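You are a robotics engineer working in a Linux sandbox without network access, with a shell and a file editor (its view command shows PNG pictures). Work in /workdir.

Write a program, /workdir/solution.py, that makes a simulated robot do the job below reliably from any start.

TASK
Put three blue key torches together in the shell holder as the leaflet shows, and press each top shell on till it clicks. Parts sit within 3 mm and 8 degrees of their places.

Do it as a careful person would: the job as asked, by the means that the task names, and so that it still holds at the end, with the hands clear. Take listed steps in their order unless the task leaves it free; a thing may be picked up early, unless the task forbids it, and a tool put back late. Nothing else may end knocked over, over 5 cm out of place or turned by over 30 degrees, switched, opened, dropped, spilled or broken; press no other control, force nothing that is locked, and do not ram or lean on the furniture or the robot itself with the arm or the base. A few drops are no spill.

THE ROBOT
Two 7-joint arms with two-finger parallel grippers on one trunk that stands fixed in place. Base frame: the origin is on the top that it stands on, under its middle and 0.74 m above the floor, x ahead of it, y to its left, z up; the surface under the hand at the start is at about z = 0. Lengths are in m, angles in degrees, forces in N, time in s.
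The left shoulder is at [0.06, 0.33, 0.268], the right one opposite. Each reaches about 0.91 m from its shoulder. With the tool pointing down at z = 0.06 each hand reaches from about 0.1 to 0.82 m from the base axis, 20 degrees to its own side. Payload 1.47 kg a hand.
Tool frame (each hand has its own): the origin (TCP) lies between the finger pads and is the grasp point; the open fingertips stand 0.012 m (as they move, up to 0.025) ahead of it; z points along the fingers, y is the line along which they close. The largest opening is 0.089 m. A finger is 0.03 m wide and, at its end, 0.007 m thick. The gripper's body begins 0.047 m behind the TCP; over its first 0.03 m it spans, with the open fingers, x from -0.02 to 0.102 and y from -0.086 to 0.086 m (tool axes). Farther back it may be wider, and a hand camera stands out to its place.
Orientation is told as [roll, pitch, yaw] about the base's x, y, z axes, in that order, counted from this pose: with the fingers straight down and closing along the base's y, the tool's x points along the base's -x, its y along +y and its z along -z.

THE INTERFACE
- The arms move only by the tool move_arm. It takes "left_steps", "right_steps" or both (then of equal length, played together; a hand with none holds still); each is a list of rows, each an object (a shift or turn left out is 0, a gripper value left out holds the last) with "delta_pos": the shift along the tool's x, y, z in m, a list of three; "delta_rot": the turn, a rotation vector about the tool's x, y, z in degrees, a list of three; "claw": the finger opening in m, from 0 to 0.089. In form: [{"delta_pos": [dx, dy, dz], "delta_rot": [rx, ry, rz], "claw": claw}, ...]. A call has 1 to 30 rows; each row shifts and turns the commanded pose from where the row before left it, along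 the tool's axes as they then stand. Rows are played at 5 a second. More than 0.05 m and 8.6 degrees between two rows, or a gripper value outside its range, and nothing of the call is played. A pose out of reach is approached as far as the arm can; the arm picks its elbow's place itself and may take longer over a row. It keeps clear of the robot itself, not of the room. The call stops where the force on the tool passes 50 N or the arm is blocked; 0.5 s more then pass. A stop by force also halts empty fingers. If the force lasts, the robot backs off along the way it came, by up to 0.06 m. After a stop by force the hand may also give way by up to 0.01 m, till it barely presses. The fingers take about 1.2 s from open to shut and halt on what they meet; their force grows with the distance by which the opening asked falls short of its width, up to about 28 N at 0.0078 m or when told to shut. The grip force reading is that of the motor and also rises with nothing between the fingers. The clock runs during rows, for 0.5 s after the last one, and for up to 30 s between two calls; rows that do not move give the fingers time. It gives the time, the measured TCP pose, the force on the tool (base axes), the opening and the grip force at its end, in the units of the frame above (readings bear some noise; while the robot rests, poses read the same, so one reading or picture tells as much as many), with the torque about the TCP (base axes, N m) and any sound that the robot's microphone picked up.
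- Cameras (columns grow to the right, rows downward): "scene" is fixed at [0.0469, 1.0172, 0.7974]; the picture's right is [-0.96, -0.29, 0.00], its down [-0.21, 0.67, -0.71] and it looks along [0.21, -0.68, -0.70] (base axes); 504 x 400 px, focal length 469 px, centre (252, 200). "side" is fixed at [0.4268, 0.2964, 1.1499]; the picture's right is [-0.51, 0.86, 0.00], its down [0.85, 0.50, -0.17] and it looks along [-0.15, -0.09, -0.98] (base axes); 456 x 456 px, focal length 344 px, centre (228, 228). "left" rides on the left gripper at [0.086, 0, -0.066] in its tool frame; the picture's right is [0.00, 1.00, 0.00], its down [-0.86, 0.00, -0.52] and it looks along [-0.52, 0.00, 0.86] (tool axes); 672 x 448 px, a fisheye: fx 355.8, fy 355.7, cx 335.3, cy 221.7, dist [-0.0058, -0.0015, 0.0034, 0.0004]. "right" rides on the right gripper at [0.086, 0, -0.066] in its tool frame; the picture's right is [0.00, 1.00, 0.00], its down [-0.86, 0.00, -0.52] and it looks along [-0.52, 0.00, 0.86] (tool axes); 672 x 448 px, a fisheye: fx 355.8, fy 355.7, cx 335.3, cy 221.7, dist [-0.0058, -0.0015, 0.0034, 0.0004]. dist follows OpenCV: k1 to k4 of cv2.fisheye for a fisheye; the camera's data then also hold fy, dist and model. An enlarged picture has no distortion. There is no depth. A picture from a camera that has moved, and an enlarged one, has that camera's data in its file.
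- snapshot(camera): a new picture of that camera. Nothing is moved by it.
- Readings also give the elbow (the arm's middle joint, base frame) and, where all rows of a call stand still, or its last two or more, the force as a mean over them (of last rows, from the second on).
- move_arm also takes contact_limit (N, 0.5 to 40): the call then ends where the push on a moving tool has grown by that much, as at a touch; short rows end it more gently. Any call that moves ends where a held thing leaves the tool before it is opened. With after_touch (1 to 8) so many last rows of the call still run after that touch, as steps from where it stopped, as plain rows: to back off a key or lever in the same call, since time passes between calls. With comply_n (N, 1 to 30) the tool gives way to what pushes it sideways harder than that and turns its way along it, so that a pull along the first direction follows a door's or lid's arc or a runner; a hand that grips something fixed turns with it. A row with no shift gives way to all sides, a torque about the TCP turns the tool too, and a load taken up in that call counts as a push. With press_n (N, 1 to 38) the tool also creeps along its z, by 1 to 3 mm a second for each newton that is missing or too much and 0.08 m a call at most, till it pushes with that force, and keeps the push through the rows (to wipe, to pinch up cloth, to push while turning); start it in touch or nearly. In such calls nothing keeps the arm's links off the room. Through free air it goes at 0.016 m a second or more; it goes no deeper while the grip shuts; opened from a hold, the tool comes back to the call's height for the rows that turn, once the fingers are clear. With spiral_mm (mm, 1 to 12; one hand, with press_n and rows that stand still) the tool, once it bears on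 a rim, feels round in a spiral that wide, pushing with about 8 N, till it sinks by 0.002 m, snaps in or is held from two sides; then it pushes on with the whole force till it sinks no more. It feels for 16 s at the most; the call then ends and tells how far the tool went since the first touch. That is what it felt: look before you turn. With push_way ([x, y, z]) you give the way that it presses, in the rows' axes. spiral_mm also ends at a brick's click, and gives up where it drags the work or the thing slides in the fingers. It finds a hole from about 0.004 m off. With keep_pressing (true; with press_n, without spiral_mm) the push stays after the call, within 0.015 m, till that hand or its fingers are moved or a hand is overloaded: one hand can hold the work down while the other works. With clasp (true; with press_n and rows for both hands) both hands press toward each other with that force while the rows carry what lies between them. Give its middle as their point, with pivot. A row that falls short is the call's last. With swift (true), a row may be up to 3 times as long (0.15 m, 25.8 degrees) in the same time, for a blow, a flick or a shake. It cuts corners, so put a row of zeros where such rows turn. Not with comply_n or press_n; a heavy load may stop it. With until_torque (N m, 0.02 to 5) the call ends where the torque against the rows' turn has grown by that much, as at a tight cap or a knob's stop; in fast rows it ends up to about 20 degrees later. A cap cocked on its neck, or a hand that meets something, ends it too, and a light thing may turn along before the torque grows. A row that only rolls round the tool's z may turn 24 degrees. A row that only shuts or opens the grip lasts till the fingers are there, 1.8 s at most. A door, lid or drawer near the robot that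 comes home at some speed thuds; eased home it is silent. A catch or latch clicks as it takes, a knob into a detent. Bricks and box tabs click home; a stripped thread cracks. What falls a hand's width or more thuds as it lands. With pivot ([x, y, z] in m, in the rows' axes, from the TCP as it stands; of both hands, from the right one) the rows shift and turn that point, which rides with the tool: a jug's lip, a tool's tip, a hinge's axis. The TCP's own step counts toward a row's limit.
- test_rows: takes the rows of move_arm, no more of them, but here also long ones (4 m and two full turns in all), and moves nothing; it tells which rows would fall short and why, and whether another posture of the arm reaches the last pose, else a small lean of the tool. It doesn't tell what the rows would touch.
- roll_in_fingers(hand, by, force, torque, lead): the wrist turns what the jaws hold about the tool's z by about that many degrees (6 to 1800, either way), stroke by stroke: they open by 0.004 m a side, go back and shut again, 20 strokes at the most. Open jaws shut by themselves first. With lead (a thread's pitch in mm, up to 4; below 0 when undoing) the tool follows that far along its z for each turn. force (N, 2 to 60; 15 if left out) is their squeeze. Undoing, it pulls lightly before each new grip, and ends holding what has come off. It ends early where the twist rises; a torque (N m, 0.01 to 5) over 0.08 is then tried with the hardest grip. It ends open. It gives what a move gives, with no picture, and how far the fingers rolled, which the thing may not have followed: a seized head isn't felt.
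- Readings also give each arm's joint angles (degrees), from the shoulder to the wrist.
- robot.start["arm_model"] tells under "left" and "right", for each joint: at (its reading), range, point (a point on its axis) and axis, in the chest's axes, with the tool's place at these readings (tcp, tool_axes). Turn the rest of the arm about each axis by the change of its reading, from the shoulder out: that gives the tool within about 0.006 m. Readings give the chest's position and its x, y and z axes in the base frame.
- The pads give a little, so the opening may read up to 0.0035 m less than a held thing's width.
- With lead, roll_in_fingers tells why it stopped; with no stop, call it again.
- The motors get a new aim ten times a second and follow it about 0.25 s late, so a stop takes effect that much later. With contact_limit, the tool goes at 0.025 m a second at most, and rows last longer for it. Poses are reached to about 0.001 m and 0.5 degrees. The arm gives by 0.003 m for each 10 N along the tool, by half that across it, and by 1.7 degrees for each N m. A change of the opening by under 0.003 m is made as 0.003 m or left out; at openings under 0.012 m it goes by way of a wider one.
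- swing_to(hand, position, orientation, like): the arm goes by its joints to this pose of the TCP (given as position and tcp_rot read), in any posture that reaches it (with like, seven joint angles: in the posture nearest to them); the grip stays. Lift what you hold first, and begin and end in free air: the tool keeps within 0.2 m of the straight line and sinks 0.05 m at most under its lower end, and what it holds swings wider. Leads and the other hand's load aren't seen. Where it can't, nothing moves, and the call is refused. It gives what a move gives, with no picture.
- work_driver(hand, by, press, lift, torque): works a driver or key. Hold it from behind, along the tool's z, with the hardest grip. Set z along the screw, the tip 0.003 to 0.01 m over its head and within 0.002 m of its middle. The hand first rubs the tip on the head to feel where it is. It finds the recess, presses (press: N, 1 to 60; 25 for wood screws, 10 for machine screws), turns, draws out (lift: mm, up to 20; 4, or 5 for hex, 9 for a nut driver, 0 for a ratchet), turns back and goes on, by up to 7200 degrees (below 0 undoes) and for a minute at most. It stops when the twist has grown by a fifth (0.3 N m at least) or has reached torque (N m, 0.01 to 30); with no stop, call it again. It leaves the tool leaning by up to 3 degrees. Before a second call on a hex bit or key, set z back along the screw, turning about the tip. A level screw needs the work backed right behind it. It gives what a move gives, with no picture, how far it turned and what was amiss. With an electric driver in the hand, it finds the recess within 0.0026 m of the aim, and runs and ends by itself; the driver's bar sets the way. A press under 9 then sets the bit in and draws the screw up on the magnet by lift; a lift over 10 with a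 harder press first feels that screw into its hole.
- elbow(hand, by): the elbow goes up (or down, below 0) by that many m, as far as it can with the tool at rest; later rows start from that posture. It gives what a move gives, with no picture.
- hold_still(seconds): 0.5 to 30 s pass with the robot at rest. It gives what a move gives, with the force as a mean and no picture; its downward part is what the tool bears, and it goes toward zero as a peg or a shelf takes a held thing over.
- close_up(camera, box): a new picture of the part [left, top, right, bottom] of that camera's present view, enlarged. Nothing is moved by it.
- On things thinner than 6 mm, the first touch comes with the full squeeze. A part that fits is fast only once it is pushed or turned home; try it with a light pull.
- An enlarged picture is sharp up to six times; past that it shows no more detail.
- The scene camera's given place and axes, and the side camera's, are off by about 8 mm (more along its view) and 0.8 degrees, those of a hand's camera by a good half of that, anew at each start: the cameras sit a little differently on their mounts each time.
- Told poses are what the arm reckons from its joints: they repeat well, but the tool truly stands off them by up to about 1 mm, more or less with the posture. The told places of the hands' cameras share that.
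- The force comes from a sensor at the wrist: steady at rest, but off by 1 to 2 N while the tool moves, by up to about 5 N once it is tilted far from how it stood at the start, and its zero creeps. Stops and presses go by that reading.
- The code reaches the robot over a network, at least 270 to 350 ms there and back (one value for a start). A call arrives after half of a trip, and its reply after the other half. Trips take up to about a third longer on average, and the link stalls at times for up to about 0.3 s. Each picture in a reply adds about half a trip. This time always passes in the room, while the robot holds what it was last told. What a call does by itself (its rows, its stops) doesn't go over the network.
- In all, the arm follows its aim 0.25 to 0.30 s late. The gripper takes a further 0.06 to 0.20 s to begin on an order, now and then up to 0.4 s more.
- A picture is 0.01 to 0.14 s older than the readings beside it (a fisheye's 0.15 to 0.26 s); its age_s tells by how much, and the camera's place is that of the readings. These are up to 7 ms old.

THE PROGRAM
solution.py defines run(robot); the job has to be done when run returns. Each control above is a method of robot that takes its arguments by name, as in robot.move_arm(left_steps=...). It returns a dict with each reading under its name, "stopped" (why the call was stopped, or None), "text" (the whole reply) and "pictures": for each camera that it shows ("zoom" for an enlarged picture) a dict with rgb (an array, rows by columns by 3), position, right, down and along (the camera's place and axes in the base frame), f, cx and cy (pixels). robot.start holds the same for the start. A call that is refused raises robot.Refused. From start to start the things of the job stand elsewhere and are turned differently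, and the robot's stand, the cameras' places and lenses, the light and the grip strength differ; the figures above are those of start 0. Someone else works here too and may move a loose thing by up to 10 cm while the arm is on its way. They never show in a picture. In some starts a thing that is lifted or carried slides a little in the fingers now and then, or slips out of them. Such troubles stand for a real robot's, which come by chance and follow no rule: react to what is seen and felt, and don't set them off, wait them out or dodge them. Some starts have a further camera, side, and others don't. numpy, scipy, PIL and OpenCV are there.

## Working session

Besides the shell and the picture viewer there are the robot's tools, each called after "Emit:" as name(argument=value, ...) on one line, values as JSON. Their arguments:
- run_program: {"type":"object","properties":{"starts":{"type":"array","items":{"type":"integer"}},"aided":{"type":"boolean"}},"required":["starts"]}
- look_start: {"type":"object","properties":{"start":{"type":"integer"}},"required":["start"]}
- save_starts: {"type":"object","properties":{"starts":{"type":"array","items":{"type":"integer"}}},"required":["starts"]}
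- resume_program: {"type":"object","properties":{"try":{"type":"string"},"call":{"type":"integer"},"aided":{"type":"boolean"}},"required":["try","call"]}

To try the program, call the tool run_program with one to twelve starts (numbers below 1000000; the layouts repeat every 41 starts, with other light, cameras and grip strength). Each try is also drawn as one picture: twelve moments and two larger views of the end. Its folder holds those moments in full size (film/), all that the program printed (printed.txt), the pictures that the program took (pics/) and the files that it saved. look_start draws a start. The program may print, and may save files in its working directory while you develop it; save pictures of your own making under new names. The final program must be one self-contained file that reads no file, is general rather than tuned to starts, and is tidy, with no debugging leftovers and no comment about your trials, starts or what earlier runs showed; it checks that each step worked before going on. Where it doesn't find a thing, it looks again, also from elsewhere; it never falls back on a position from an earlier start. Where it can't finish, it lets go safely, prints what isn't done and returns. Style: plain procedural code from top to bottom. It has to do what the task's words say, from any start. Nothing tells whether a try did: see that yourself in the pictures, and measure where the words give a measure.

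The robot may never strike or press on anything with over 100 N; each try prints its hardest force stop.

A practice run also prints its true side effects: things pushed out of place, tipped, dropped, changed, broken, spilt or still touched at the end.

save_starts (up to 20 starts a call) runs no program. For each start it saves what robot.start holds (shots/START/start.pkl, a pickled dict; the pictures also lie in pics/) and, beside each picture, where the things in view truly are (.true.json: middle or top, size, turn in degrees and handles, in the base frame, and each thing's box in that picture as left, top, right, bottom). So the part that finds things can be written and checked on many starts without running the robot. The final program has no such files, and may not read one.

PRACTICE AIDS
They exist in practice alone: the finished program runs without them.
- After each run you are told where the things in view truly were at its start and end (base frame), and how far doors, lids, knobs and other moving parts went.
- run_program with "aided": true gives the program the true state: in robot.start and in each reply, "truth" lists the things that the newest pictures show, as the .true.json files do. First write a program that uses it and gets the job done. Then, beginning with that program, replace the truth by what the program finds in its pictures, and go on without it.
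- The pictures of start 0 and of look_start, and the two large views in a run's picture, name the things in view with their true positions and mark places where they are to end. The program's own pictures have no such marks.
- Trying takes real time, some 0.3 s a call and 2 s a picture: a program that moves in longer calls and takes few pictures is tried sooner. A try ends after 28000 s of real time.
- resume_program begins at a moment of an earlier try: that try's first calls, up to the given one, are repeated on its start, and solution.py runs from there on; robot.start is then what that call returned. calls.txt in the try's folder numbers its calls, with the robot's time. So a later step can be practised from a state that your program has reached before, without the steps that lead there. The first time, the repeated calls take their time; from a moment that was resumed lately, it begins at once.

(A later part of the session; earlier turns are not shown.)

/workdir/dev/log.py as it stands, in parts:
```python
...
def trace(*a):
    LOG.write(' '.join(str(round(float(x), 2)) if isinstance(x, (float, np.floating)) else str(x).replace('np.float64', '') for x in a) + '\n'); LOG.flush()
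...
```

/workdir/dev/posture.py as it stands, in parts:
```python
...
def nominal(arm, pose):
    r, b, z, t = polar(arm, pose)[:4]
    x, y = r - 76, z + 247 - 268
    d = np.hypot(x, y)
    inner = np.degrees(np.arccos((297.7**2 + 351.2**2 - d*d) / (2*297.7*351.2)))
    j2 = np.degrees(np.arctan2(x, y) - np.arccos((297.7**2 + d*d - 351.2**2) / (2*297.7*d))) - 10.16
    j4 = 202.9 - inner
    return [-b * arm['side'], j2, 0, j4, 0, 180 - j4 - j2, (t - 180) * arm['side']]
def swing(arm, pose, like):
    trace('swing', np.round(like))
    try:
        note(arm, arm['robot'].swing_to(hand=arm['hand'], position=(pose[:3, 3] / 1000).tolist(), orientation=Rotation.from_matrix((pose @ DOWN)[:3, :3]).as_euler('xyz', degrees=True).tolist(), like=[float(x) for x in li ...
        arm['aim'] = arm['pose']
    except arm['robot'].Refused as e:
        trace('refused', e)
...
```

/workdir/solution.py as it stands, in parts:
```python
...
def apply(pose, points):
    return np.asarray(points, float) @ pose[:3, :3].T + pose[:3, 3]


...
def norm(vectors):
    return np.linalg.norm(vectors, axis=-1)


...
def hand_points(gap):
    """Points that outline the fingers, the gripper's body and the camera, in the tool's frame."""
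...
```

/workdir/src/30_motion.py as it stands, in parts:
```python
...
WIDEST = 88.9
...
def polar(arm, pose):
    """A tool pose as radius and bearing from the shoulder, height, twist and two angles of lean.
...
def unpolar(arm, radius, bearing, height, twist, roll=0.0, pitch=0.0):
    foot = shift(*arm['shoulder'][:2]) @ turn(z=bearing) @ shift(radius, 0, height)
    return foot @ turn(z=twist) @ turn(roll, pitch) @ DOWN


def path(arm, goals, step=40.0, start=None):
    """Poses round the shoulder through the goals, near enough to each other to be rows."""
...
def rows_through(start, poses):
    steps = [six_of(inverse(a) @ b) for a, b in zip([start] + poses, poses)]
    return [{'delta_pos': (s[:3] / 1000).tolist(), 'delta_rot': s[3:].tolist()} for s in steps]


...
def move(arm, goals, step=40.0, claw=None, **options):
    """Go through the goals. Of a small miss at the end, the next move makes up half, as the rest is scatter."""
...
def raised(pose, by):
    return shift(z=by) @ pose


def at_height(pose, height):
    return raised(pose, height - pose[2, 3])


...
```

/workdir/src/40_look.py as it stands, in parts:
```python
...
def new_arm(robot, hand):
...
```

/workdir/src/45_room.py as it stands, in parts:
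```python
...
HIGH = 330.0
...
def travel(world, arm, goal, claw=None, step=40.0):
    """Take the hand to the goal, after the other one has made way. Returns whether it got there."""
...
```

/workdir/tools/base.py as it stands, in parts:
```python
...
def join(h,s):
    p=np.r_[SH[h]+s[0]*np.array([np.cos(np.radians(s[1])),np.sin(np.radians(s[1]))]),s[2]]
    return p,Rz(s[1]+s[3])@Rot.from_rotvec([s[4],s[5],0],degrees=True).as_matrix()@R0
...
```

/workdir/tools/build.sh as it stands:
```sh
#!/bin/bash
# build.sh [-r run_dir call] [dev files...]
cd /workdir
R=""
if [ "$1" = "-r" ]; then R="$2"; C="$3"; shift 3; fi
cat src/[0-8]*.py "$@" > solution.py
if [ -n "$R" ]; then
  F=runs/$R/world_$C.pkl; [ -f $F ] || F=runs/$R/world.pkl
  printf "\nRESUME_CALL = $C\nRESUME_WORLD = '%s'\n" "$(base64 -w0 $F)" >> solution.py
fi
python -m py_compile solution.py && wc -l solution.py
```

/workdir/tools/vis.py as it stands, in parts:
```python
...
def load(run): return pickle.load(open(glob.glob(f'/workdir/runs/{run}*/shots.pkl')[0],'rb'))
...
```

```bash
cd /workdir; tail -32 runs/019_start0/solution.py; python - <<'E'
import pickle
d=pickle.load(open('runs/019_start0/reach.pkl','rb'))
print(len(d)); print(d[0]); print(d[1])
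E
```

```text
def run(robot):
    world = resumed(robot)
    left, right = world['arms']
    rng = np.random.default_rng(1)
    data = []
    def probe(arm, tool, label):
        a, b = polar(arm, arm['pose']), polar(arm, tool)
        up = b + [0, 0, 50, 0, 0, 0]
        mid = np.r_[max(b[0], 300) if label == 'own' else min(b[0], 450), up[1], up[2] + 20, up[3:]]
        if label == 'post': mid[1] *= 0.6
        ps = [a + (mid - a) * k / 12 for k in range(1, 13)] + [mid + (up - mid) * k / 8 for k in range(1, 9)] + [(up + b) / 2, b]
        rows = rows_through(arm['pose'], [unpolar(arm, *p) for p in ps])
        text = arm['robot'].test_rows(**{arm['hand'] + '_steps': rows})['text']
        data.append(dict(hand=arm['hand'], tool=tool, label=label, text=text, gap=arm['gap']))
        pickle.dump(data, open('reach.pkl', 'wb'))
    def sample(arm, centre, radii, bearings):
        while True:
            r, b = rng.uniform(*radii), rng.uniform(*bearings)
            x, y, _ = apply(shift(*centre) @ turn(z=b), [r, 0, 0])
            lean, way = rng.choice([0, 15, 30, 45], p=[0.2, 0.3, 0.3, 0.2]), b + rng.uniform(-100, 100)
            tool = shift(x, y, 6) @ turn(*apply(turn(z=way), [0, lean, 0])) @ turn(z=rng.uniform(0, 360)) @ DOWN @ shift(z=-25)
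            if 14 < polar(arm, tool)[3] < 346:
                return tool
    travel(world, left, unpolar(left, 330, 0, 200, 180), 30)
    for k in range(500): probe(left, sample(left, (60, 330), (100, 190), (-70, 100)), 'own')
    for k in range(120): probe(left, sample(left, (0, 0), (70, 150), (-50, 60)), 'post')
    travel(world, right, unpolar(right, 330, 30, 200, 180), 30)
    for k in range(150): probe(right, sample(right, (60, 330), (100, 190), (-80, 0)), 'other')

RESUME_CALL = 73
RESUME_WORLD = 'gASVTR0AAAAAAAB9lCiMBGFybXOUXZQofZQojARoYW5klIwEbGVmdJSMBHNpZGWUSwGMBnBhcmtlZJSJjARsb2FklIwWbnVtcHkuX2NvcmUubXVsdGlhcnJheZSMDF9yZWNvbnN0cnVjdJSTlIwFbnVtcHmUjAduZGFycmF5lJOUSwCFlEMBYpSHlFKUKEsBSwBLA4aUaAyMBWR0eXBllJOUjAJmOJSJiIeUUpQoSwOMATyUTk5OSv////9K/////0sAdJRiiUMAlHSUYowIc2hvdWxkZXKUaAtoDksAhZRoEIeUUpQoSwFLA4WUaBiJQxgAAAAAAABOQAAAAAAAoHRAAAAAAADAcECUdJRijARwb3NllGgLaA5LAIWUaBCHlFKUKEsBSwRLBIaUaBiJQ4AYESg/Lf/jP6pFWsmtlOS/nzuccOhS3D9mZmZmZrZ6QGTXZy0K5uC/8b4DxtmA6L/yPg9MLX/Xv5qZmZmZmTVAWLsRanFm4j+gcX9u5Itxv6JI8cswLuq/AAAAAACgdEAAAAAAAAAAAAAAAAAAAAAAAAAAAAAAAAAAAAAAAADwP5R0lGKMA2dhcJRHQFYzMzMzMzOMBWZvcmNllGgLaA5LAIWUaBCHlFKUKEsBSwOFlGgYiUMYAAAAAAAAAAAzMzMzMzPjP5qZmZmZmbm/lHSUYowHc3F1ZWV6ZZRHAAAAAAAAAACMBXdyaXN0lEfANMzMzMzMzYwEdGV4dJRY/gIAAHRpbWU6IDE2MS4xCmxlZnRfcG9zaXRpb246IFswLjQyNzQsIDAuMDIxNiwgMC4zM10KbGVmdF90Y3Bfcm90OiBbLTAuMywgMzUuMSwgMTM5LjhdCmxlZnRfY29udGFjdF9mb3JjZTogWzAuMCwgMC42LCAtMC4xXQpsZWZ0X3RvcnF1ZTogWy0wLjA4LCAtMC4wMywgLTAuMDZdCmxlZnRfZmluZ2VyX2dhcDogMC4wODg4CmxlZnRfZ3Jhc3BfZm9yY2U6IDAuMApsZWZ0X2pvaW50IGFuZ2xlczogWzMuNiwgLTI4LjAsIDMzLjEsIDEzNi40LCAyOC41LCAzNC42LCAtMjAuOF0KbGVmdF9lbGJvdzogWy0wLjA0MDEsIDAuMzA3OSwgMC41NDY5XQpyaWdodF9wb3NpdGlvbjogWzAuMTE2LCAtMC42NTQsIDAuMzMxM10KcmlnaHRfdGNwX3JvdDogWy0wLjEsIDAuMiwgMTAwLjBdCnJpZ2h0X2NvbnRhY3RfZm9yY2U6IFswLjMsIC0wLjEsIDAuMl0KcmlnaHRfdG9ycXVlOiBbMC4wMiwgMC4wNSwgLTAuMDJdCnJpZ2h0X2Zpbmdlcl9nYXA6IDAuMDQ1NgpyaWdodF9ncmFzcF9mb3JjZTogMC4xCnJpZ2h0X2pvaW50IGFuZ2xlczogWy01LjEsIC01NC4wLCAtNDUuOCwgMTI0LjQsIC0zNS44LCA5Ny40LCAzOC4yXQpyaWdodF9lbGJvdzogWy0wLjE1ODEsIC0wLjM0NzgsIDAuNDddCmxlZnQgam9pbnRzIGFsbG93IGEgdHVybiBhYm91dCB0aGUgdG9vbCdzIHogb2Y6IFsyMjAuMCwgLTIyMC4wXQpjaGVzdCBwb3NpdGlvbjogWzAuMCwgLTAuMCwgMC4yNjc5XQpjaGVzdCBheGVzOiBbWzEuMCwgMC4wLCAwLjBdLCBbMC4wLCAxLjAsIDAuMF0sIFswLjAsIDAuMCwgMS4wXV2UjANleWWUaAtoDksAhZRoEIeUUpQoSwFLBEsEhpRoGIlDgG8da5+1BoE/aHeKUkBq678h6PXUu4Dgvz/3WeAGT1RAzwM4+aj/7z9buFKenYWCP9ErZYwz9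FE/W5pzlBQi3D+8mua2c4RuPzgddg6igOC/U/G6cZNq6z8E92WTI85PwAAAAAAAAAAAAAAAAAAAAAAAAAAAAAAAAAAAAAAAAPA/lHSUYowEbGVuc5R9lCiMAWaUR0B2PMzMzMzNjAZjZW50cmWUaAtoDksAhZRoEIeUUpQoSwFLAoWUaBiJQxDNzMzMzOx0QGZmZmZmpmtAlHSUYowEc2l6ZZRoC2gOSwCFlGgQh5RSlChLAUsChZRoFYwCaTiUiYiHlFKUKEsDaBlOTk5K/////0r/////SwB0lGKJQxCgAgAAAAAAAMABAAAAAAAAlHSUYowEZGlzdJRoC2gOSwCFlGgQh5RSlChLAUsEhZRoGIlDIOCcEaW9wXe/+n5qvHSTWL9fB84ZUdprPy1DHOviNjo/lHSUYnWMA2FpbZRoC2gOSwCFlGgQh5RSlChLAUsESwSGlGgYiUOAQdqL/9wJ5D9iVZIxN5Pkv4CL8jjnONw/zWCEh8+4ekCJZlWkut/gv982jisngui/FSx0HN+L17/zJgrk7Yc1QN7LstyaYOI/gdSFpq6LYb/QhIfbWzLqvwAAAAAAoHRAAAAAAAAAAAAAAAAAAAAAAAAAAAAAAAAAAAAAAAAA8D+UdJRidX2UKGgEjAVyaWdodJRoBkr/////aAeIaAhoC2gOSwCFlGgQh5RSlChLAUsASwOGlGgYiWgbdJRiaB1oC2gOSwCFlGgQh5RSlChLAUsDhZRoGIlDGAAAAAAAAE5AAAAAAACgdMAAAAAAAMBwQJR0lGJoJGgLaA5LAIWUaBCHlFKUKEsBSwRLBIaUaBiJQ4AJQVWGBjrGP0xOf094g++/V8pVdfvNcT/NzMzMzOxcQIbRAz1vg++/+LJHm6g6xr/Kiq4LRqNyvwAAAAAAcITAnSq0Vk5ydT98HSGFU5hsvxgs83nW/++/AAAAAAC4dEAAAAAAAAAAAAAAAAAAAAAAAAAAAAAAAAAAAAAAAADwP5R0lGJoK0dARszMzMzMzWgsaAtoDksAhZRoEIeUUpQoSwFLA4WUaBiJQxiamZmZmZnJP5qZmZmZmbk/mpmZmZmZyT+UdJRiaDNHP7mZmZmZmZpoNEdAQxmZmZmZmmg1WP4CAAB0aW1lOiA3MC44CmxlZnRfcG9zaXRpb246IFswLjExNzIsIDAuNjU0NywgMC4zMjk4XQpsZWZ0X3RjcF9yb3Q6IFswLjIsIC0wLjEsIC0xMDAuMV0KbGVmdF9jb250YWN0X2ZvcmNlOiBbMC4yLCAwLjUsIDAuMl0KbGVmdF90b3JxdWU6IFstMC4wNywgMC4wMywgMC4wXQpsZWZ0X2Zpbmdlcl9nYXA6IDAuMDg4OApsZWZ0X2dyYXNwX2ZvcmNlOiAwLjEKbGVmdF9qb2ludCBhbmdsZXM6IFstMjkuMiwgLTM4LjcsIC0zNi4wLCAxMjYuMywgLTIxLjQsIDg2LjksIDIyLjNdCmxlZnRfZWxib3c6IFstMC4wODYxLCAwLjI4NDIsIDAuNTIyOV0KcmlnaHRfcG9zaXRpb246IFswLjExNTcsIC0wLjY1NCwgMC4zMzE1XQpyaWdodF90Y3Bfcm90OiBbLTAuMiwgMC4zLCAxMDAuMF0KcmlnaHRfY29udGFjdF9mb3JjZTogWzAuMiwgMC4xLCAwLjJdCnJpZ2h0X3RvcnF1ZTogWzAuMDEsIDAuMDMsIDAuMF0KcmlnaHRfZmluZ2VyX2dhcDogMC4wNDU2CnJpZ2h0X2dyYXNwX2ZvcmNlOiAwLjEKcmlnaHRfam9pbnQgYW5nbGVzOiBbLTUuMSwgLTU0LjIsIC00NS44LCAxMjQuNCwgLTM1LjksIDk3LjUsIDM4LjJdCnJpZ2h0X2VsYm93OiBbLTAuMTU5MSwgLTAuMzQ4LCAwLjQ2ODldCnJpZ2h0IGpvaW50cyBhbGxvdyBhIHR1cm4gYWJvdXQgdGhlIHRvb2wncyB6IG9mOiBbMTcwLjAsIC0yNTAuMF0KY2hlc3QgcG9zaXRpb246IFswLjAsIC0wLjAsIDAuMjY3OV0KY2hlc3QgYXhlczogW1sxLjAsIDAuMCwgMC4wXSwgWzAuMCwgMS4wLCAwLjBdLCBbMC4wLCAwLjAsIDEuMF1dlGg3aAtoDksAhZRoEIeUUpQoSwFLBEsEhpRoGIlDgFSk9Qcq138/3QSyv0hX679a/eLoJqDgvwWxUTxZSFdAnwkm7b//7z+E1+cdpPR8P764e9GDVGs/Qksn+sX94T+/By9Cd/JKP0u0EAI8oOC/3AHIP4VX6z+sNXGAam1RwAAAAAAAAAAAAAAAAAAAAAAAAAAAAAAAAAAAAAAAAPA/lHSUYmg+fZQoaEBHQHY8zMzMzM1oQWgLa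A5LAIWUaBCHlFKUKEsBSwKFlGgYiUMQzczMzMzsdEBmZmZmZqZrQJR0lGJoSGgLaA5LAIWUaBCHlFKUKEsBSwKFlGhPiUMQoAIAAAAAAADAAQAAAAAAAJR0lGJoU2gLaA5LAIWUaBCHlFKUKEsBSwSFlGgYiUMg4JwRpb3Bd7/6fmq8dJNYv18HzhlR2ms/LUMc6+I2Oj+UdJRidWhaaAtoDksAhZRoEIeUUpQoSwFLBEsEhpRoGIlDgKnMyV8oOsY/wMhC6IWD77+165Rx/s1hPyIXBfAfIF1AYoujo4OD77+2+wzlUDrGv3Lf9sFOo2K/x81jPPJzhMCH2MMnU3JlP5NA+zdjmFy/+Bt7nvX/778AAAAAAKx0QAAAAAAAAAAAAAAAAAAAAAAAAAAAAAAAAAAAAAAAAPA/lHSUYnVljAZ0aGluZ3OUXZQofZQojARraW5klIwLY2VsbCBtb2R1bGWUaCRoC2gOSwCFlGgQh5RSlChLAUsESwSGlGgYiUOAjFQZOIZbyL/C3/UxT2rvv+mGM7po9D2/32BXJJLifEA0Nf8kS2rvP4NVubCKW8i/ng28p4vuXz8T9WFN3+9iQBPlNTv+YmC/99ixcyFoFL+mDUfM+//vP8hcYRIQle+/AAAAAAAAAAAAAAAAAAAAAAAAAAAAAAAAAAAAAAAA8D+UdJRidX2UKGidjAZidXR0b26UaCRoC2gOSwCFlGgQh5RSlChLAUsESwSGlGgYiUOASnii23WN4D+69gsF1WLrv7juZtBOBXA/MR+N6BaweEC5IRMH5mLrP4MbBSZcjeA/dUHv7aLCbr8xp5340YtdQHgpLenAgFM/R0a4GqSqdT8AF4ks4f/vPwBakNysxXo/AAAAAAAAAAAAAAAAAAAAAAAAAAAAAAAAAAAAAAAA8D+UdJRidX2UKGidjAlyZWZsZWN0b3KUaCRoC2gOSwCFlGgQh5RSlChLAUsESwSGlGgYiUOA5sOAPSLo6T8QMxanP67hP1QxZzM3X8m/6hO8f2p+bkB32cWJSCjhv8LvG8ACrOo/MtPTJpsUwT+EWAhgaKp1QCWHwUKzlc4/b3oHEIO9XL+88o94sRLvP8ttBjRYPCVAAAAAAAAAAAAAAAAAAAAAAAAAAAAAAAAAAAAAAAAA8D+UdJRidX2UKGidjAl0b3Agc2hlbGyUaCRoC2gOSwCFlGgQh5RSlChLAUsESwSGlGgYiUOAnOJd73bm7b8O4xWeHs3WP8bUCEWxsUq/NQoATVRgZkAYp6vHIc3Wv2FZNJ915u2/AdYYmNenUj9ktz2Y7XJpQGi65z+dTDe/v9kcL8kvVj+QvNLx/f/vP8HXsYwDFy3AAAAAAAAAAAAAAAAAAAAAAAAAAAAAAAAAAAAAAAAA8D+UdJRidX2UKGidaJ5oJGgLaA5LAIWUaBCHlFKUKEsBSwRLBIaUaBiJQ4B9oGpnuzPgPxk3sQsRmOu/KgKpZwAZgD+vCrDATpxlQGVazUdWmOs/jze9oLwz4D/qKvtWf+Vgv4Gz4J/4QHJAM/KHMi0IYr/9rz2ZPgWAPxTyHsG6/+8/dEmzvAt38L8AAAAAAAAAAAAAAAAAAAAAAAAAAAAAAAAAAAAAAADwP5R0lGJ1fZQoaJ2MDGJvdHRvbSBzaGVsbJRoJGgLaA5LAIWUaBCHlFKUKEsBSwRLBIaUaBiJQ4CImlzNnN7gv+HEipEoMeu/qh8AvEjiaj+ASjnRSGd6QMsncYrYMOs/2HBzjK3e4L8yIIkl9MmAv1jceBihgn9AY2VOhz7PgT8YTYS3PR5Zv3viJj2u/+8/gOyvGWWT5T8AAAAAAAAAAAAAAAAAAAAAAAAAAAAAAAAAAAAAAADwP5R0lGJ1fZQoaJ1otmgkaAtoDksAhZRoEIeUUpQoSwFLBEsEhpRoGIlDgBWzeEAp3ce/pY/4CqVu7z/1JfdgYtOUP5xt8dm7BXtAMiIe3zBw77/Lr/hMM9fHv2DfJ79giYW/K+gYgHCZPEC7yE+9Hct6vwCqqba9d5a/Im+9Qtr97z+Yq0Skg6guwAAAAAAAAAAAAAAAAAAAAAAAAAAAAAAAAAAAAAAAAPA/lHSUYnV9lChonYwLc3dpdmVsIHJpbmeUaCRoC2gOSwCFlGgQh5RSlChLAUsESwSGlGgYiUOABOxtJcL/7z8ZwNx6esx7v1lQcPkSdG2/pvNAAc7PcEC0zykQ/8B7Py8DsxvG/+8/dHbSpmr6aL92IaVMlx0sQO8ti3xDn20/cd1qOCPHaD/p/U+y6P/vP0Sidjc0BidAAAAAAAAAAAAAAAAAAAAAAAAAAAAAAAAAAAAAAAAA8D+UdJRidX2UKGidaNRoJGgLaA5LAIWUaBCHlFKUKEsBSwRLBIaUaBiJQ4A/p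alO0P/vP1mOcomvn3u/mokPQcCJ575qDrJ2xdRwQOuf3PSXn3s/U2CZ68H/7z9ngWiCXVhuv4YI3eyG+ETAwK/p22L7Aj+HoDelB1huP9Fvopzx/+8/7HAD9Cp3J0AAAAAAAAAAAAAAAAAAAAAAAAAAAAAAAAAAAAAAAADwP5R0lGJ1fZQoaJ1o1GgkaAtoDksAhZRoEIeUUpQoSwFLBEsEhpRoGIlDgI4Xl4cm/+8/WKSmJBo8ir/AUiMiJvN6v5wDOGaUzHBAKmljx288ij8iVyToU//vPxfKddXtvww/soWmbIuTUUCg15mj2PF6P+UiOyAFPCK/6SNmmtL/7z86x613bnQnQAAAAAAAAAAAAAAAAAAAAAAAAAAAAAAAAAAAAAAAAPA/lHSUYnV9lChonWimaCRoC2gOSwCFlGgQh5RSlChLAUsESwSGlGgYiUOAHqM1noHNsT/XP6yC7OrvP81j2ZDP0ZG/bzfi/NNgYkCLExgrJ+zvv9eRG4upyrE/r+wWo9RJab8221/aUcF9QG6R3Fe3oV6//S9RwAj/kT/qc+pxuP7vP5C+UFPb88I/AAAAAAAAAAAAAAAAAAAAAAAAAAAAAAAAAAAAAAAA8D+UdJRidX2UKGidaMVoJGgLaA5LAIWUaBCHlFKUKEsBSwRLBIaUaBiJQ4Ac37zNT33rv9apLA3wYOC/KLfQdhuMgD/A2xIzlNRyQGf8ROMVYeA/Qur05Yh9678tEXBMwF8pP5bMUliN5IBATurOlVwGfD8Wq7m85J5xPz4boIG7/+8/AKhw36uJ8T8AAAAAAAAAAAAAAAAAAAAAAAAAAAAAAAAAAAAAAADwP5R0lGJ1fZQoaJ1opmgkaAtoDksAhZRoEIeUUpQoSwFLBEsEhpRoGIlDgPZz3DYg/Jg/P1w5BAH9779LNibCDeKHPxGtvsKdG2RAMTrbeAD97z+THE00/h6ZP9IdV1znWYc/F00CQ9SGgUCtGLqPte2Hvw8R5qL1TYc/qanxD+n+7z8kiJoyYzPkvwAAAAAAAAAAAAAAAAAAAAAAAAAAAAAAAAAAAAAAAPA/lHSUYnV9lChonWieaCRoC2gOSwCFlGgQh5RSlChLAUsESwSGlGgYiUOAwzaGMbGfqL9dEfmTO/bvv8hRsWKkKIE/hUS0nDU+XED59RiMYvbvP5SQrxoJmai/XvN6J048eT9WeBoprB2DQIjfOPuIjne//pDd1tW+gT/VR82Wjv/vPwBHpoCMIei/AAAAAAAAAAAAAAAAAAAAAAAAAAAAAAAAAAAAAAAA8D+UdJRidX2UKGidaK5oJGgLaA5LAIWUaBCHlFKUKEsBSwRLBIaUaBiJQ4CkppfIhv3jv/calmjoe+i/RKx9Z733wz+sU2uvIhpkQKA/Q1oGyOc/xkDQoKSa5L/k2KXY1UvHv7gX26jqCUtAkDGbbGquzj/cNgx/81FiPzqz0YEpEe8/8bvCPZ0RJkAAAAAAAAAAAAAAAAAAAAAAAAAAAAAAAAAAAAAAAADwP5R0lGJ1fZQoaJ1oxWgkaAtoDksAhZRoEIeUUpQoSwFLBEsEhpRoGIlDgMgk4iwYP+I/FEak7rlJ6j//IvfSPehmvyWPU1nosH5AmY+gyK1J6r9A7KkRJj/iPwhrBvX1nmk/EB3ZMGNmhUDDWYZLAw5xP42PohkH1kA/fnJKi+3/7z/g4/azs+36PwAAAAAAAAAAAAAAAAAAAAAAAAAAAAAAAAAAAAAAAPA/lHSUYnV9lChonWiuaCRoC2gOSwCFlGgQh5RSlChLAUsESwSGlGgYiUOAX+rVqSuc6j+/Fdp/dXjgv4ugq6GquMq/4qR7ERg9fEAx6jzCmAHgP1Hk2ZZ/b+s/HozlXAUUv793vUqxI3ViwNRfHQNr6M4/XRfvsp1sbL8X78DLiQ3vP7j9N7ntWyVAAAAAAAAAAAAAAAAAAAAAAAAAAAAAAAAAAAAAAAAA8D+UdJRidX2UKGidaLZoJGgLaA5LAIWUaBCHlFKUKEsBSwRLBIaUaBiJQ4CQld02Zt7qP65satQ2YOG/vNx7QdrYiD9KVLmOlS5zQFNMkLpNYeE/Hb8NszXd6j+B5zcoVhSQv0y5i8Z/OWXAuU+RB0AtW78htk1Epz+UP93JDRFj/u8/jN9jfo5dL8AAAAAAAAAAAAAAAAAAAAAAAAAAAAAAAAAAAAAAAADwP5R0lGJ1ZYwGaG9sZGVylGgLaA5LAIWUaBCHlFKUKEsBSwRLBIaUaBiJQ4CPy4eF/f/vP5wk57suj02/U2LfNJdlVD8EXmu0RQZ4QOei1EYzk00/E+qz/f7/7z+Op0tqEy45v/htpsCj3HBABn13aSJkVL+TxHFb60A5Pw2BVzj+/+8/JFxPRtUPIEAAAAAAA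AAAAAAAAAAAAAAAAAAAAAAAAAAAAAAAAADwP5R0lGKMB2xlYWZsZXSUaAtoDksAhZRoEIeUUpQoSwFLBEsEhpRoGIlDgB3mEu3F9O8/DsnvSMfLqj8AAAAAAAAAAAAAAAAAkH9ADsnvSMfLqr8d5hLtxfTvPwAAAAAAAAAAAAAAAACQcEAAAAAAAAAAAAAAAAAAAAAAAAAAAAAA8D8AAAAAAAAAAAAAAAAAAAAAAAAAAAAAAAAAAAAAAAAAAAAAAAAAAPA/lHSUYowFdHJheXOUXZQoaAtoDksAhZRoEIeUUpQoSwFLBEsEhpRoGIlDgATsbSXC/+8/GcDcenrMe79ZUHD5EnRtv2JwuQiJ0HBAtM8pEP/Aez8vA7Mbxv/vP3R20qZq+mi/t4sZ3moxLEDvLYt8Q59tP3Hdajgjx2g/6f1Psuj/7z8wemB9/QDzvwAAAAAAAAAAAAAAAAAAAAAAAAAAAAAAAAAAAAAAAPA/lHSUYmgLaA5LAIWUaBCHlFKUKEsBSwRLBIaUaBiJQ4A/palO0P/vP1mOcomvn3u/mokPQcCJ5746kykMxtRwQOuf3PSXn3s/U2CZ68H/7z9ngWiCXVhuv/xa6GOB8kTAwK/p22L7Aj+HoDelB1huP9Fvopzx/+8/UH1xawDz7r8AAAAAAAAAAAAAAAAAAAAAAAAAAAAAAAAAAAAAAADwP5R0lGJoC2gOSwCFlGgQh5RSlChLAUsESwSGlGgYiUOAjheXhyb/7z9YpKYkGjyKv8BSIyIm83q/kBtpqerNcEAqaWPHbzyKPyJXJOhT/+8/F8p11e2/DD9hu60DgJNRQKDXmaPY8Xo/5SI7IAU8Ir/pI2aa0v/vP9C6NGE+He+/AAAAAAAAAAAAAAAAAAAAAAAAAAAAAAAAAAAAAAAA8D+UdJRiZXUu'
770
{'hand': 'left', 'tool': array([[ 3.78799209e-01, -9.25478881e-01,  0.00000000e+00,
         5.59756073e+01],
       [-9.25478881e-01, -3.78799209e-01,  0.00000000e+00,
         4.76008495e+02],
       [ 0.00000000e+00,  0.00000000e+00, -1.00000000e+00,
         3.10000000e+01],
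       [ 0.00000000e+00,  0.00000000e+00,  0.00000000e+00,
         1.00000000e+00]]), 'label': 'own', 'text': "left hand would fall short: row 20, 21, 22 (row 20: the arm would meet the robot's body; short by 0.019 m and 0.0 degrees; no clear posture reaches the last pose from here; it does with the tool turned by [-14.0, -6.0, 0.0] degrees about the base axes)", 'gap': 30.0}
{'hand': 'left', 'tool': array([[-9.83212118e-01, -1.77532032e-01, -4.21462846e-02,
         1.06676013e+02],
       [-1.61187113e-01,  9.53314075e-01, -2.55364424e-01,
         4.66729956e+02],
       [ 8.55140113e-02, -2.44283958e-01, -9.65925826e-01,
         3.01481457e+01],
       [ 0.00000000e+00,  0.00000000e+00,  0.00000000e+00,
         1.00000000e+00]]), 'label': 'own', 'text': 'every row is in reach', 'gap': 30.0}
```

```bash
cd /workdir; tools/build.sh >/dev/null; python - <<'E'
import pickle, numpy as np
from solution import *
d=pickle.load(open('runs/019_start0/reach.pkl','rb'))
arm=dict(shoulder=np.array([60.,330,268]),side=1)
rows=[]
for e in d:
    if e['label']!='own': continue
    t=e['tool']; w=apply(t,[0,0,-247])-arm['shoulder']; al=w@t[:3,2]; ac=norm(w-al*t[:3,2])
    p=apply(t,hand_points(30)); hp=(norm(p[:,:2]-[60,330])+np.maximum(p[:,2]-330,0)).min()
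    if hp<80: continue
    rows.append((np.hypot(al,ac-76),norm(w[:2]),np.degrees(np.arccos(-t[2,2])),e['text'].startswith('every')))
r=np.array(rows)
for lean in (0,15,30,45):
    s=r[abs(r[:,2]-lean)<3]; s=s[np.argsort(s[:,0])]; s=s[(s[:,0]>85)&(s[:,0]<165)]
    print(lean,' '.join('%d/%d%s'%(a,b,'+' if c else '-') for a,b,_,c in s))
E
```

```text
0 87/162- 87/163- 89/164- 89/164- 90/165- 90/166- 92/167- 94/170- 95/171- 96/171+ 98/174+ 98/174- 100/175- 101/177- 101/177+ 104/180- 105/181+ 106/181+ 106/182- 107/182+ 108/183+ 108/184+ 111/186- 112/187+ 112/187+
15 90/164- 91/166- 98/171- 100/173- 100/176+ 102/176- 103/177+ 103/175- 106/182+ 108/179+ 110/186+ 110/184+ 111/186+ 113/188+ 113/186+ 113/188+ 114/189+ 115/188+ 116/190+ 116/191+ 117/188+ 117/190+ 118/190+ 118/190+ 119/191+ 119/191+ 120/195+ 121/194+ 121/194+ 122/197+ 122/198+ 123/197+ 125/198+ 126/198+ 126/199+ 129/201+ 130/202+ 131/205+ 135/207+ 135/207+ 135/207+ 136/209+ 137/209+ 137/209+ 137/209+ 138/213+ 139/214+ 139/212+ 139/213+ 140/213+ 140/215+ 142/215+ 143/215+ 144/216+ 146/218+ 147/221+ 147/219+ 149/222+ 149/223+ 150/223+ 151/224+ 153/226+ 153/225+ 154/228+ 155/227+ 156/229+ 156/229+ 156/229+ 158/231+
30 113/185+ 125/195+ 128/199+ 132/204+ 134/207+ 138/209+ 139/210+ 139/212+ 141/212+ 141/213+ 142/212+ 146/218+ 148/215+ 150/218+ 151/218+ 151/218+ 151/219+ 152/220+ 154/223+ 154/227+ 156/226+ 157/226+ 158/225- 160/230+ 163/235- 163/235+ 164/232+ 164/236+
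45 
```

```bash
cd /workdir; python - <<'E'
s=open('dev/posture.py').read()
s=s[:s.index('def run')]+'''
def run(robot):
    arms = [new_arm(robot, hand) for hand in ('left', 'right')]
    world = dict(arms=arms, things=[], holder=None, leaflet=None)
    for arm in arms:
        move(arm, [at_height(arm['pose'], HIGH + 10)], claw=WIDEST)
    arm = arms[0]
    def probe(goals, step):
        rows = rows_through(arm['aim'], path(arm, goals, step))
        trace('test', len(rows), polar(arm, goals[-1])[:4].round(), robot.test_rows(left_steps=rows[:30])['text'][:200])
        move(arm, goals, step)
    for b, t, r, j3 in ((105, 180, 200, 0), (105, 180, 190, 0), (105, 270, 190, 0), (105, 90, 190, 0), (105, 180, 180, 0), (105, 180, 190, -30)):
        trace('====', b, t, r)
        g = unpolar(arm, 300, b, 200, t)
        travel(world, arm, g, 30)
        n = nominal(arm, g); n[0] -= j3; n[2] += j3; n[4] += j3 * 0.6
        swing(arm, g, n)
        probe([unpolar(arm, r, b, 90, t)], 30)
        probe([unpolar(arm, r, b, 60, t)], 30)
        probe([unpolar(arm, r, b, 36, t)], 4)
        move(arm, [raised(arm['pose'], 50)], 12)
'''
open('dev/posture.py','w').write(s)
E
tools/build.sh dev/log.py dev/posture.py
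```

```text
1560 solution.py
```

Emit:
run_program(starts=[0])

```text
start 0: the program ran to its end; ended at 94 s after 60 calls; force stops 0; side effects: none; picture: runs/024_start0/film.png
truly, at the start (base frame, m): bottom shell middle [0.299, 0.538, 0.01], turned 149.0 degrees; cell module middle [0.462, 0.151, 0.009], turned 101.0 degrees; lamp reflector middle [0.245, 0.347, 0.012], turned -34.0 degrees; large button middle [0.395, 0.118, 0.004], turned 59.0 degrees; swivel ring middle [0.268, 0.071, 0.013], turned 0.0 degrees; bottom shell middle [0.493, 0.687, 0.01], turned -55.0 degrees; cell module middle [0.174, 0.293, 0.009], turned 59.0 degrees; lamp reflector middle [0.161, 0.054, 0.012], turned 130.0 degrees; large button middle [0.161, 0.561, 0.004], turned 88.0 degrees; swivel ring middle [0.268, 0.015, 0.013], turned 0.0 degrees; bottom shell middle [0.421, 0.503, 0.01], turned 121.0 degrees; cell module middle [0.113, 0.612, 0.009], turned 93.0 degrees; lamp reflector middle [0.451, -0.147, 0.012], turned 31.0 degrees; large button middle [0.148, 0.477, 0.004], turned -86.0 degrees; swivel ring middle [0.268, -0.041, 0.013], turned 0.0 degrees; top shell middle [0.179, 0.201, 0.008], turned -159.0 degrees
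truly, at the end (base frame, m): bottom shell middle [0.299, 0.538, 0.01], turned 149.0 degrees; cell module middle [0.462, 0.151, 0.009], turned 101.0 degrees; lamp reflector middle [0.245, 0.347, 0.012], turned -34.0 degrees; large button middle [0.395, 0.118, 0.004], turned 59.0 degrees; swivel ring middle [0.268, 0.071, 0.013], turned 0.0 degrees; bottom shell middle [0.493, 0.687, 0.01], turned -55.0 degrees; cell module middle [0.174, 0.293, 0.009], turned 59.0 degrees; lamp reflector middle [0.161, 0.054, 0.012], turned 130.0 degrees; large button middle [0.161, 0.561, 0.004], turned 88.0 degrees; swivel ring middle [0.268, 0.015, 0.013], turned 0.0 degrees; bottom shell middle [0.421, 0.503, 0.01], turned 121.0 degrees; cell module middle [0.113, 0.612, 0.009], turned 93.0 degrees; lamp reflector middle [0.451, -0.147, 0.012], turned 31.0 degrees; large button middle [0.148, 0.477, 0.004], turned -86.0 degrees; swivel ring middle [0.268, -0.041, 0.013], turned 0.0 degrees; top shell middle [0.179, 0.201, 0.008], turned -159.0 degrees
```

```bash
cd /workdir; sed 's/  */ /g; s/\[ /[/g; s/left hand out of reach, approached as far as the arm can//' runs/024_start0/log.txt | cut -c1-230 | tail -n +8
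```

```text
 N 14.7 left [-50.7 -48.5 -46.4 149. -34.6 72.6 31.4] [300. 105. 200. 180.] [-93. 203. 489.] []
swing [-105. -33. 0. 151. 0. 61. 0.]
 N 16.8 left [-104.9 -32.7 -0.1 151.4 -0.1 61.1 0.1] [300. 105. 200. 180.] [89. 220. 543.] []
test 5 [200. 105. 90. 180.] every row is in reach
 N 18.9 left [-104.1 -49.6 -1.2 179.7 -1.3 49.9 1. ] [199. 105. 90. 180.] [105. 146. 498.] []
test 2 [200. 105. 60. 180.] every row is in reach
 N 20.5 left [-92.9 -42.2 -20.5 181.2 -20.9 41.1 12.8] [200. 105. 60. 180.] [50. 169. 518.] []
test 7 [200. 105. 36. 180.] every row is in reach
 N 23.0 left [-84.1 -34.7 -36.2 181.1 -37.1 33.9 22.1] [200. 105. 36. 180.] [16. 202. 533.] []
 N 24.8 left [-83.7 -52.6 -31.2 178.6 -30.8 53.7 20.6] [200. 105. 87. 180.] [10. 129. 482.] []
==== 105 180 190
 N 26.6 left [-71.1 -37.6 -30.3 150.5 -20. 64.7 17.9] [300. 105. 200. 180.] [-11. 203. 528.] []
swing [-105. -33. 0. 151. 0. 61. 0.]
 N 28.2 left [-105.1 -32.6 0. 151.3 0. 61.2 0. ] [300. 105. 200. 180.] [90. 220. 543.] []
test 6 [190. 105. 90. 180.] every row is in reach
 N 30.5 left [-104.3 -54.4 -1.2 181.5 -1.2 52.7 0.8] [189. 105. 90. 180.] [110. 129. 481.] []
test 1 [190. 105. 60. 180.] every row is in reach
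 N 32.2 left [-78.5 -52.5 -44.2 181. -44.8 51.7 27.5] [191. 105. 61. 180.] [-18. 132. 476.] []
test 7 [190. 105. 36. 180.] every row is in reach
 N 35.2 left [-60.9 -63.7 -72.6 178.8 -71.9 64.3 42.5] [189. 105. 36. 180.] [-108. 131. 412.] []
 N 37.0 left [-62.8 -74.8 -56.9 177.1 -56.3 76.6 39.4] [188. 105. 87. 180.] [-105. 105. 372.] []
==== 105 270 190
 N 40.3 left [-57.3 -44. -41.6 149.5 -29.6 69.2 116.4] [301. 105. 200. 270.] [-64. 201. 506.] []
swing [-105. -33. 0. 151. 0. 61. 90.]
 N 42.2 left [-103.5 -32.6 -1.3 151.4 -0.8 61.1 90.7] [300. 105. 199. 270.] [85. 219. 543.] []
test 6 [190. 105. 90. 270.] every row is in reach
 N 44.5 left [-103.9 -54.4 -1.9 181.4 -1.9 52.8 91.1] [189. 105. 90. 270.] [108. 128. 481.] []
test 2 [190. 105. 60. 270.] every row is in reach
 N 46.1 left [-78.9 -52.1 -43.7 181.1 -43.9 51.4 116.8] [190. 105. 60. 270.] [-16. 133. 478.] []
test 7 [190. 105. 36. 270.] every row is in reach
 N 49.1 left [-61.4 -63.5 -72.4 178.8 -71.5 63.9 132.2] [190. 105. 37. 270.] [-106. 130. 413.] []
 N 51.0 left [-63.3 -74.2 -56.7 177. -55.8 75.7 129.1] [189. 105. 87. 270.] [-102. 105. 376.] []
==== 105 90 190
 N 56.4 left [-16. -89.5 -55.7 144.2 -61. 108.9 -31.9] [300. 105. 199. 90.] [-233. 291. 300.] []
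swing [-105. -33. 0. 151. 0. 61. -90.]
 N 59.1 left [-101.5 -32.7 -3.2 151.3 -2. 61.3 -88.2] [300. 105. 200. 90.] [80. 218. 543.] []
test 6 [190. 105. 90. 90.] every row is in reach
 N 61.4 left [-102.5 -53.7 -3.7 181.1 -3.8 52.9 -87.4] [189. 105. 90. 90.] [101. 129. 484.] []
test 2 [190. 105. 60. 90.] every row is in reach
 N 62.9 left [-77.6 -52.8 -45.4 180.8 -45.5 52.4 -62. ] [190. 105. 60. 90.] [-22. 132. 475.] []
test 7 [190. 105. 36. 90.] every row is in reach
 N 65.9 left [-60.9 -65.3 -73.8 178.9 -73.5 65.5 -47. ] [190. 105. 36. 90.] [-111. 127. 404.] []
 N 67.7 left [-63.2 -75.4 -57.6 177.3 -57.2 76.7 -50.5] [189. 105. 86. 90.] [-104. 103. 369.] []
==== 105 180 180
 N 71.0 left [-55.9 -44.4 -42.6 149.2 -30.4 69.8 27.2] [300. 105. 200. 180.] [-69. 203. 504.] []
swing [-105. -33. 0. 151. 0. 61. 0.]
 N 72.9 left [-104.8 -32.6 -0.1 151.3 -0.2 61.4 0.3] [300. 105. 200. 180.] [89. 220. 543.] []
test 6 [180. 105. 90. 180.] every row is in reach
 N 76.3 left [-67.2 -76.3 -52.7 178.9 -52.7 76.8 37.1] [180. 105. 90. 180.] [-86. 91. 368.] []
test 2 [180. 105. 60. 180.] every row is in reach
 N 77.8 left [-68. -69.8 -61.3 181. -61.6 69.5 38. ] [179. 105. 60. 180.] [-83. 100. 393.] []
test 6 [180. 105. 36. 180.] every row is in reach
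 N 80.4 left [-64. -71.5 -74.7 180.8 -74.6 71.1 41.8] [180. 105. 37. 180.] [-106. 107. 374.] []
 N 82.2 left [-63.8 -81.3 -58.1 178.4 -57.6 81.9 39.9] [180. 105. 87. 180.] [-106. 94. 340.] []
==== 105 180 190
 N 84.0 left [-35.6 -62.3 -54.4 146.9 -46.3 84. 42.8] [301. 105. 200. 180.] [-164. 222. 431.] []
swing [-75. -33. -30. 151. -18. 61. 0.]
 N 85.8 left [-77.2 -35.9 -25.2 150.8 -16.3 63.6 14.4] [300. 105. 200. 180.] [9. 205. 533.] []
test 6 [190. 105. 90. 180.] every row is in reach
 N 88.2 left [-88.1 -56.1 -24.8 180.2 -25. 55.9 17.2] [190. 105. 90. 180.] [31. 114. 471.] []
test 2 [190. 105. 60. 180.] every row is in reach
 N 89.7 left [-77.2 -53.1 -46. 180.9 -46.4 52.5 28.7] [190. 105. 60. 180.] [-24. 131. 473.] []
test 6 [190. 105. 36. 180.] every row is in reach
 N 92.5 left [-63.6 -57.3 -68.5 179.3 -68.1 57.6 40.7] [190. 105. 36. 180.] [-89. 140. 443.] []
 N 94.3 left [-66.3 -69.9 -53.5 177.6 -52.9 71.4 36.8] [190. 105. 86. 180.] [-85. 105. 398.] []
```

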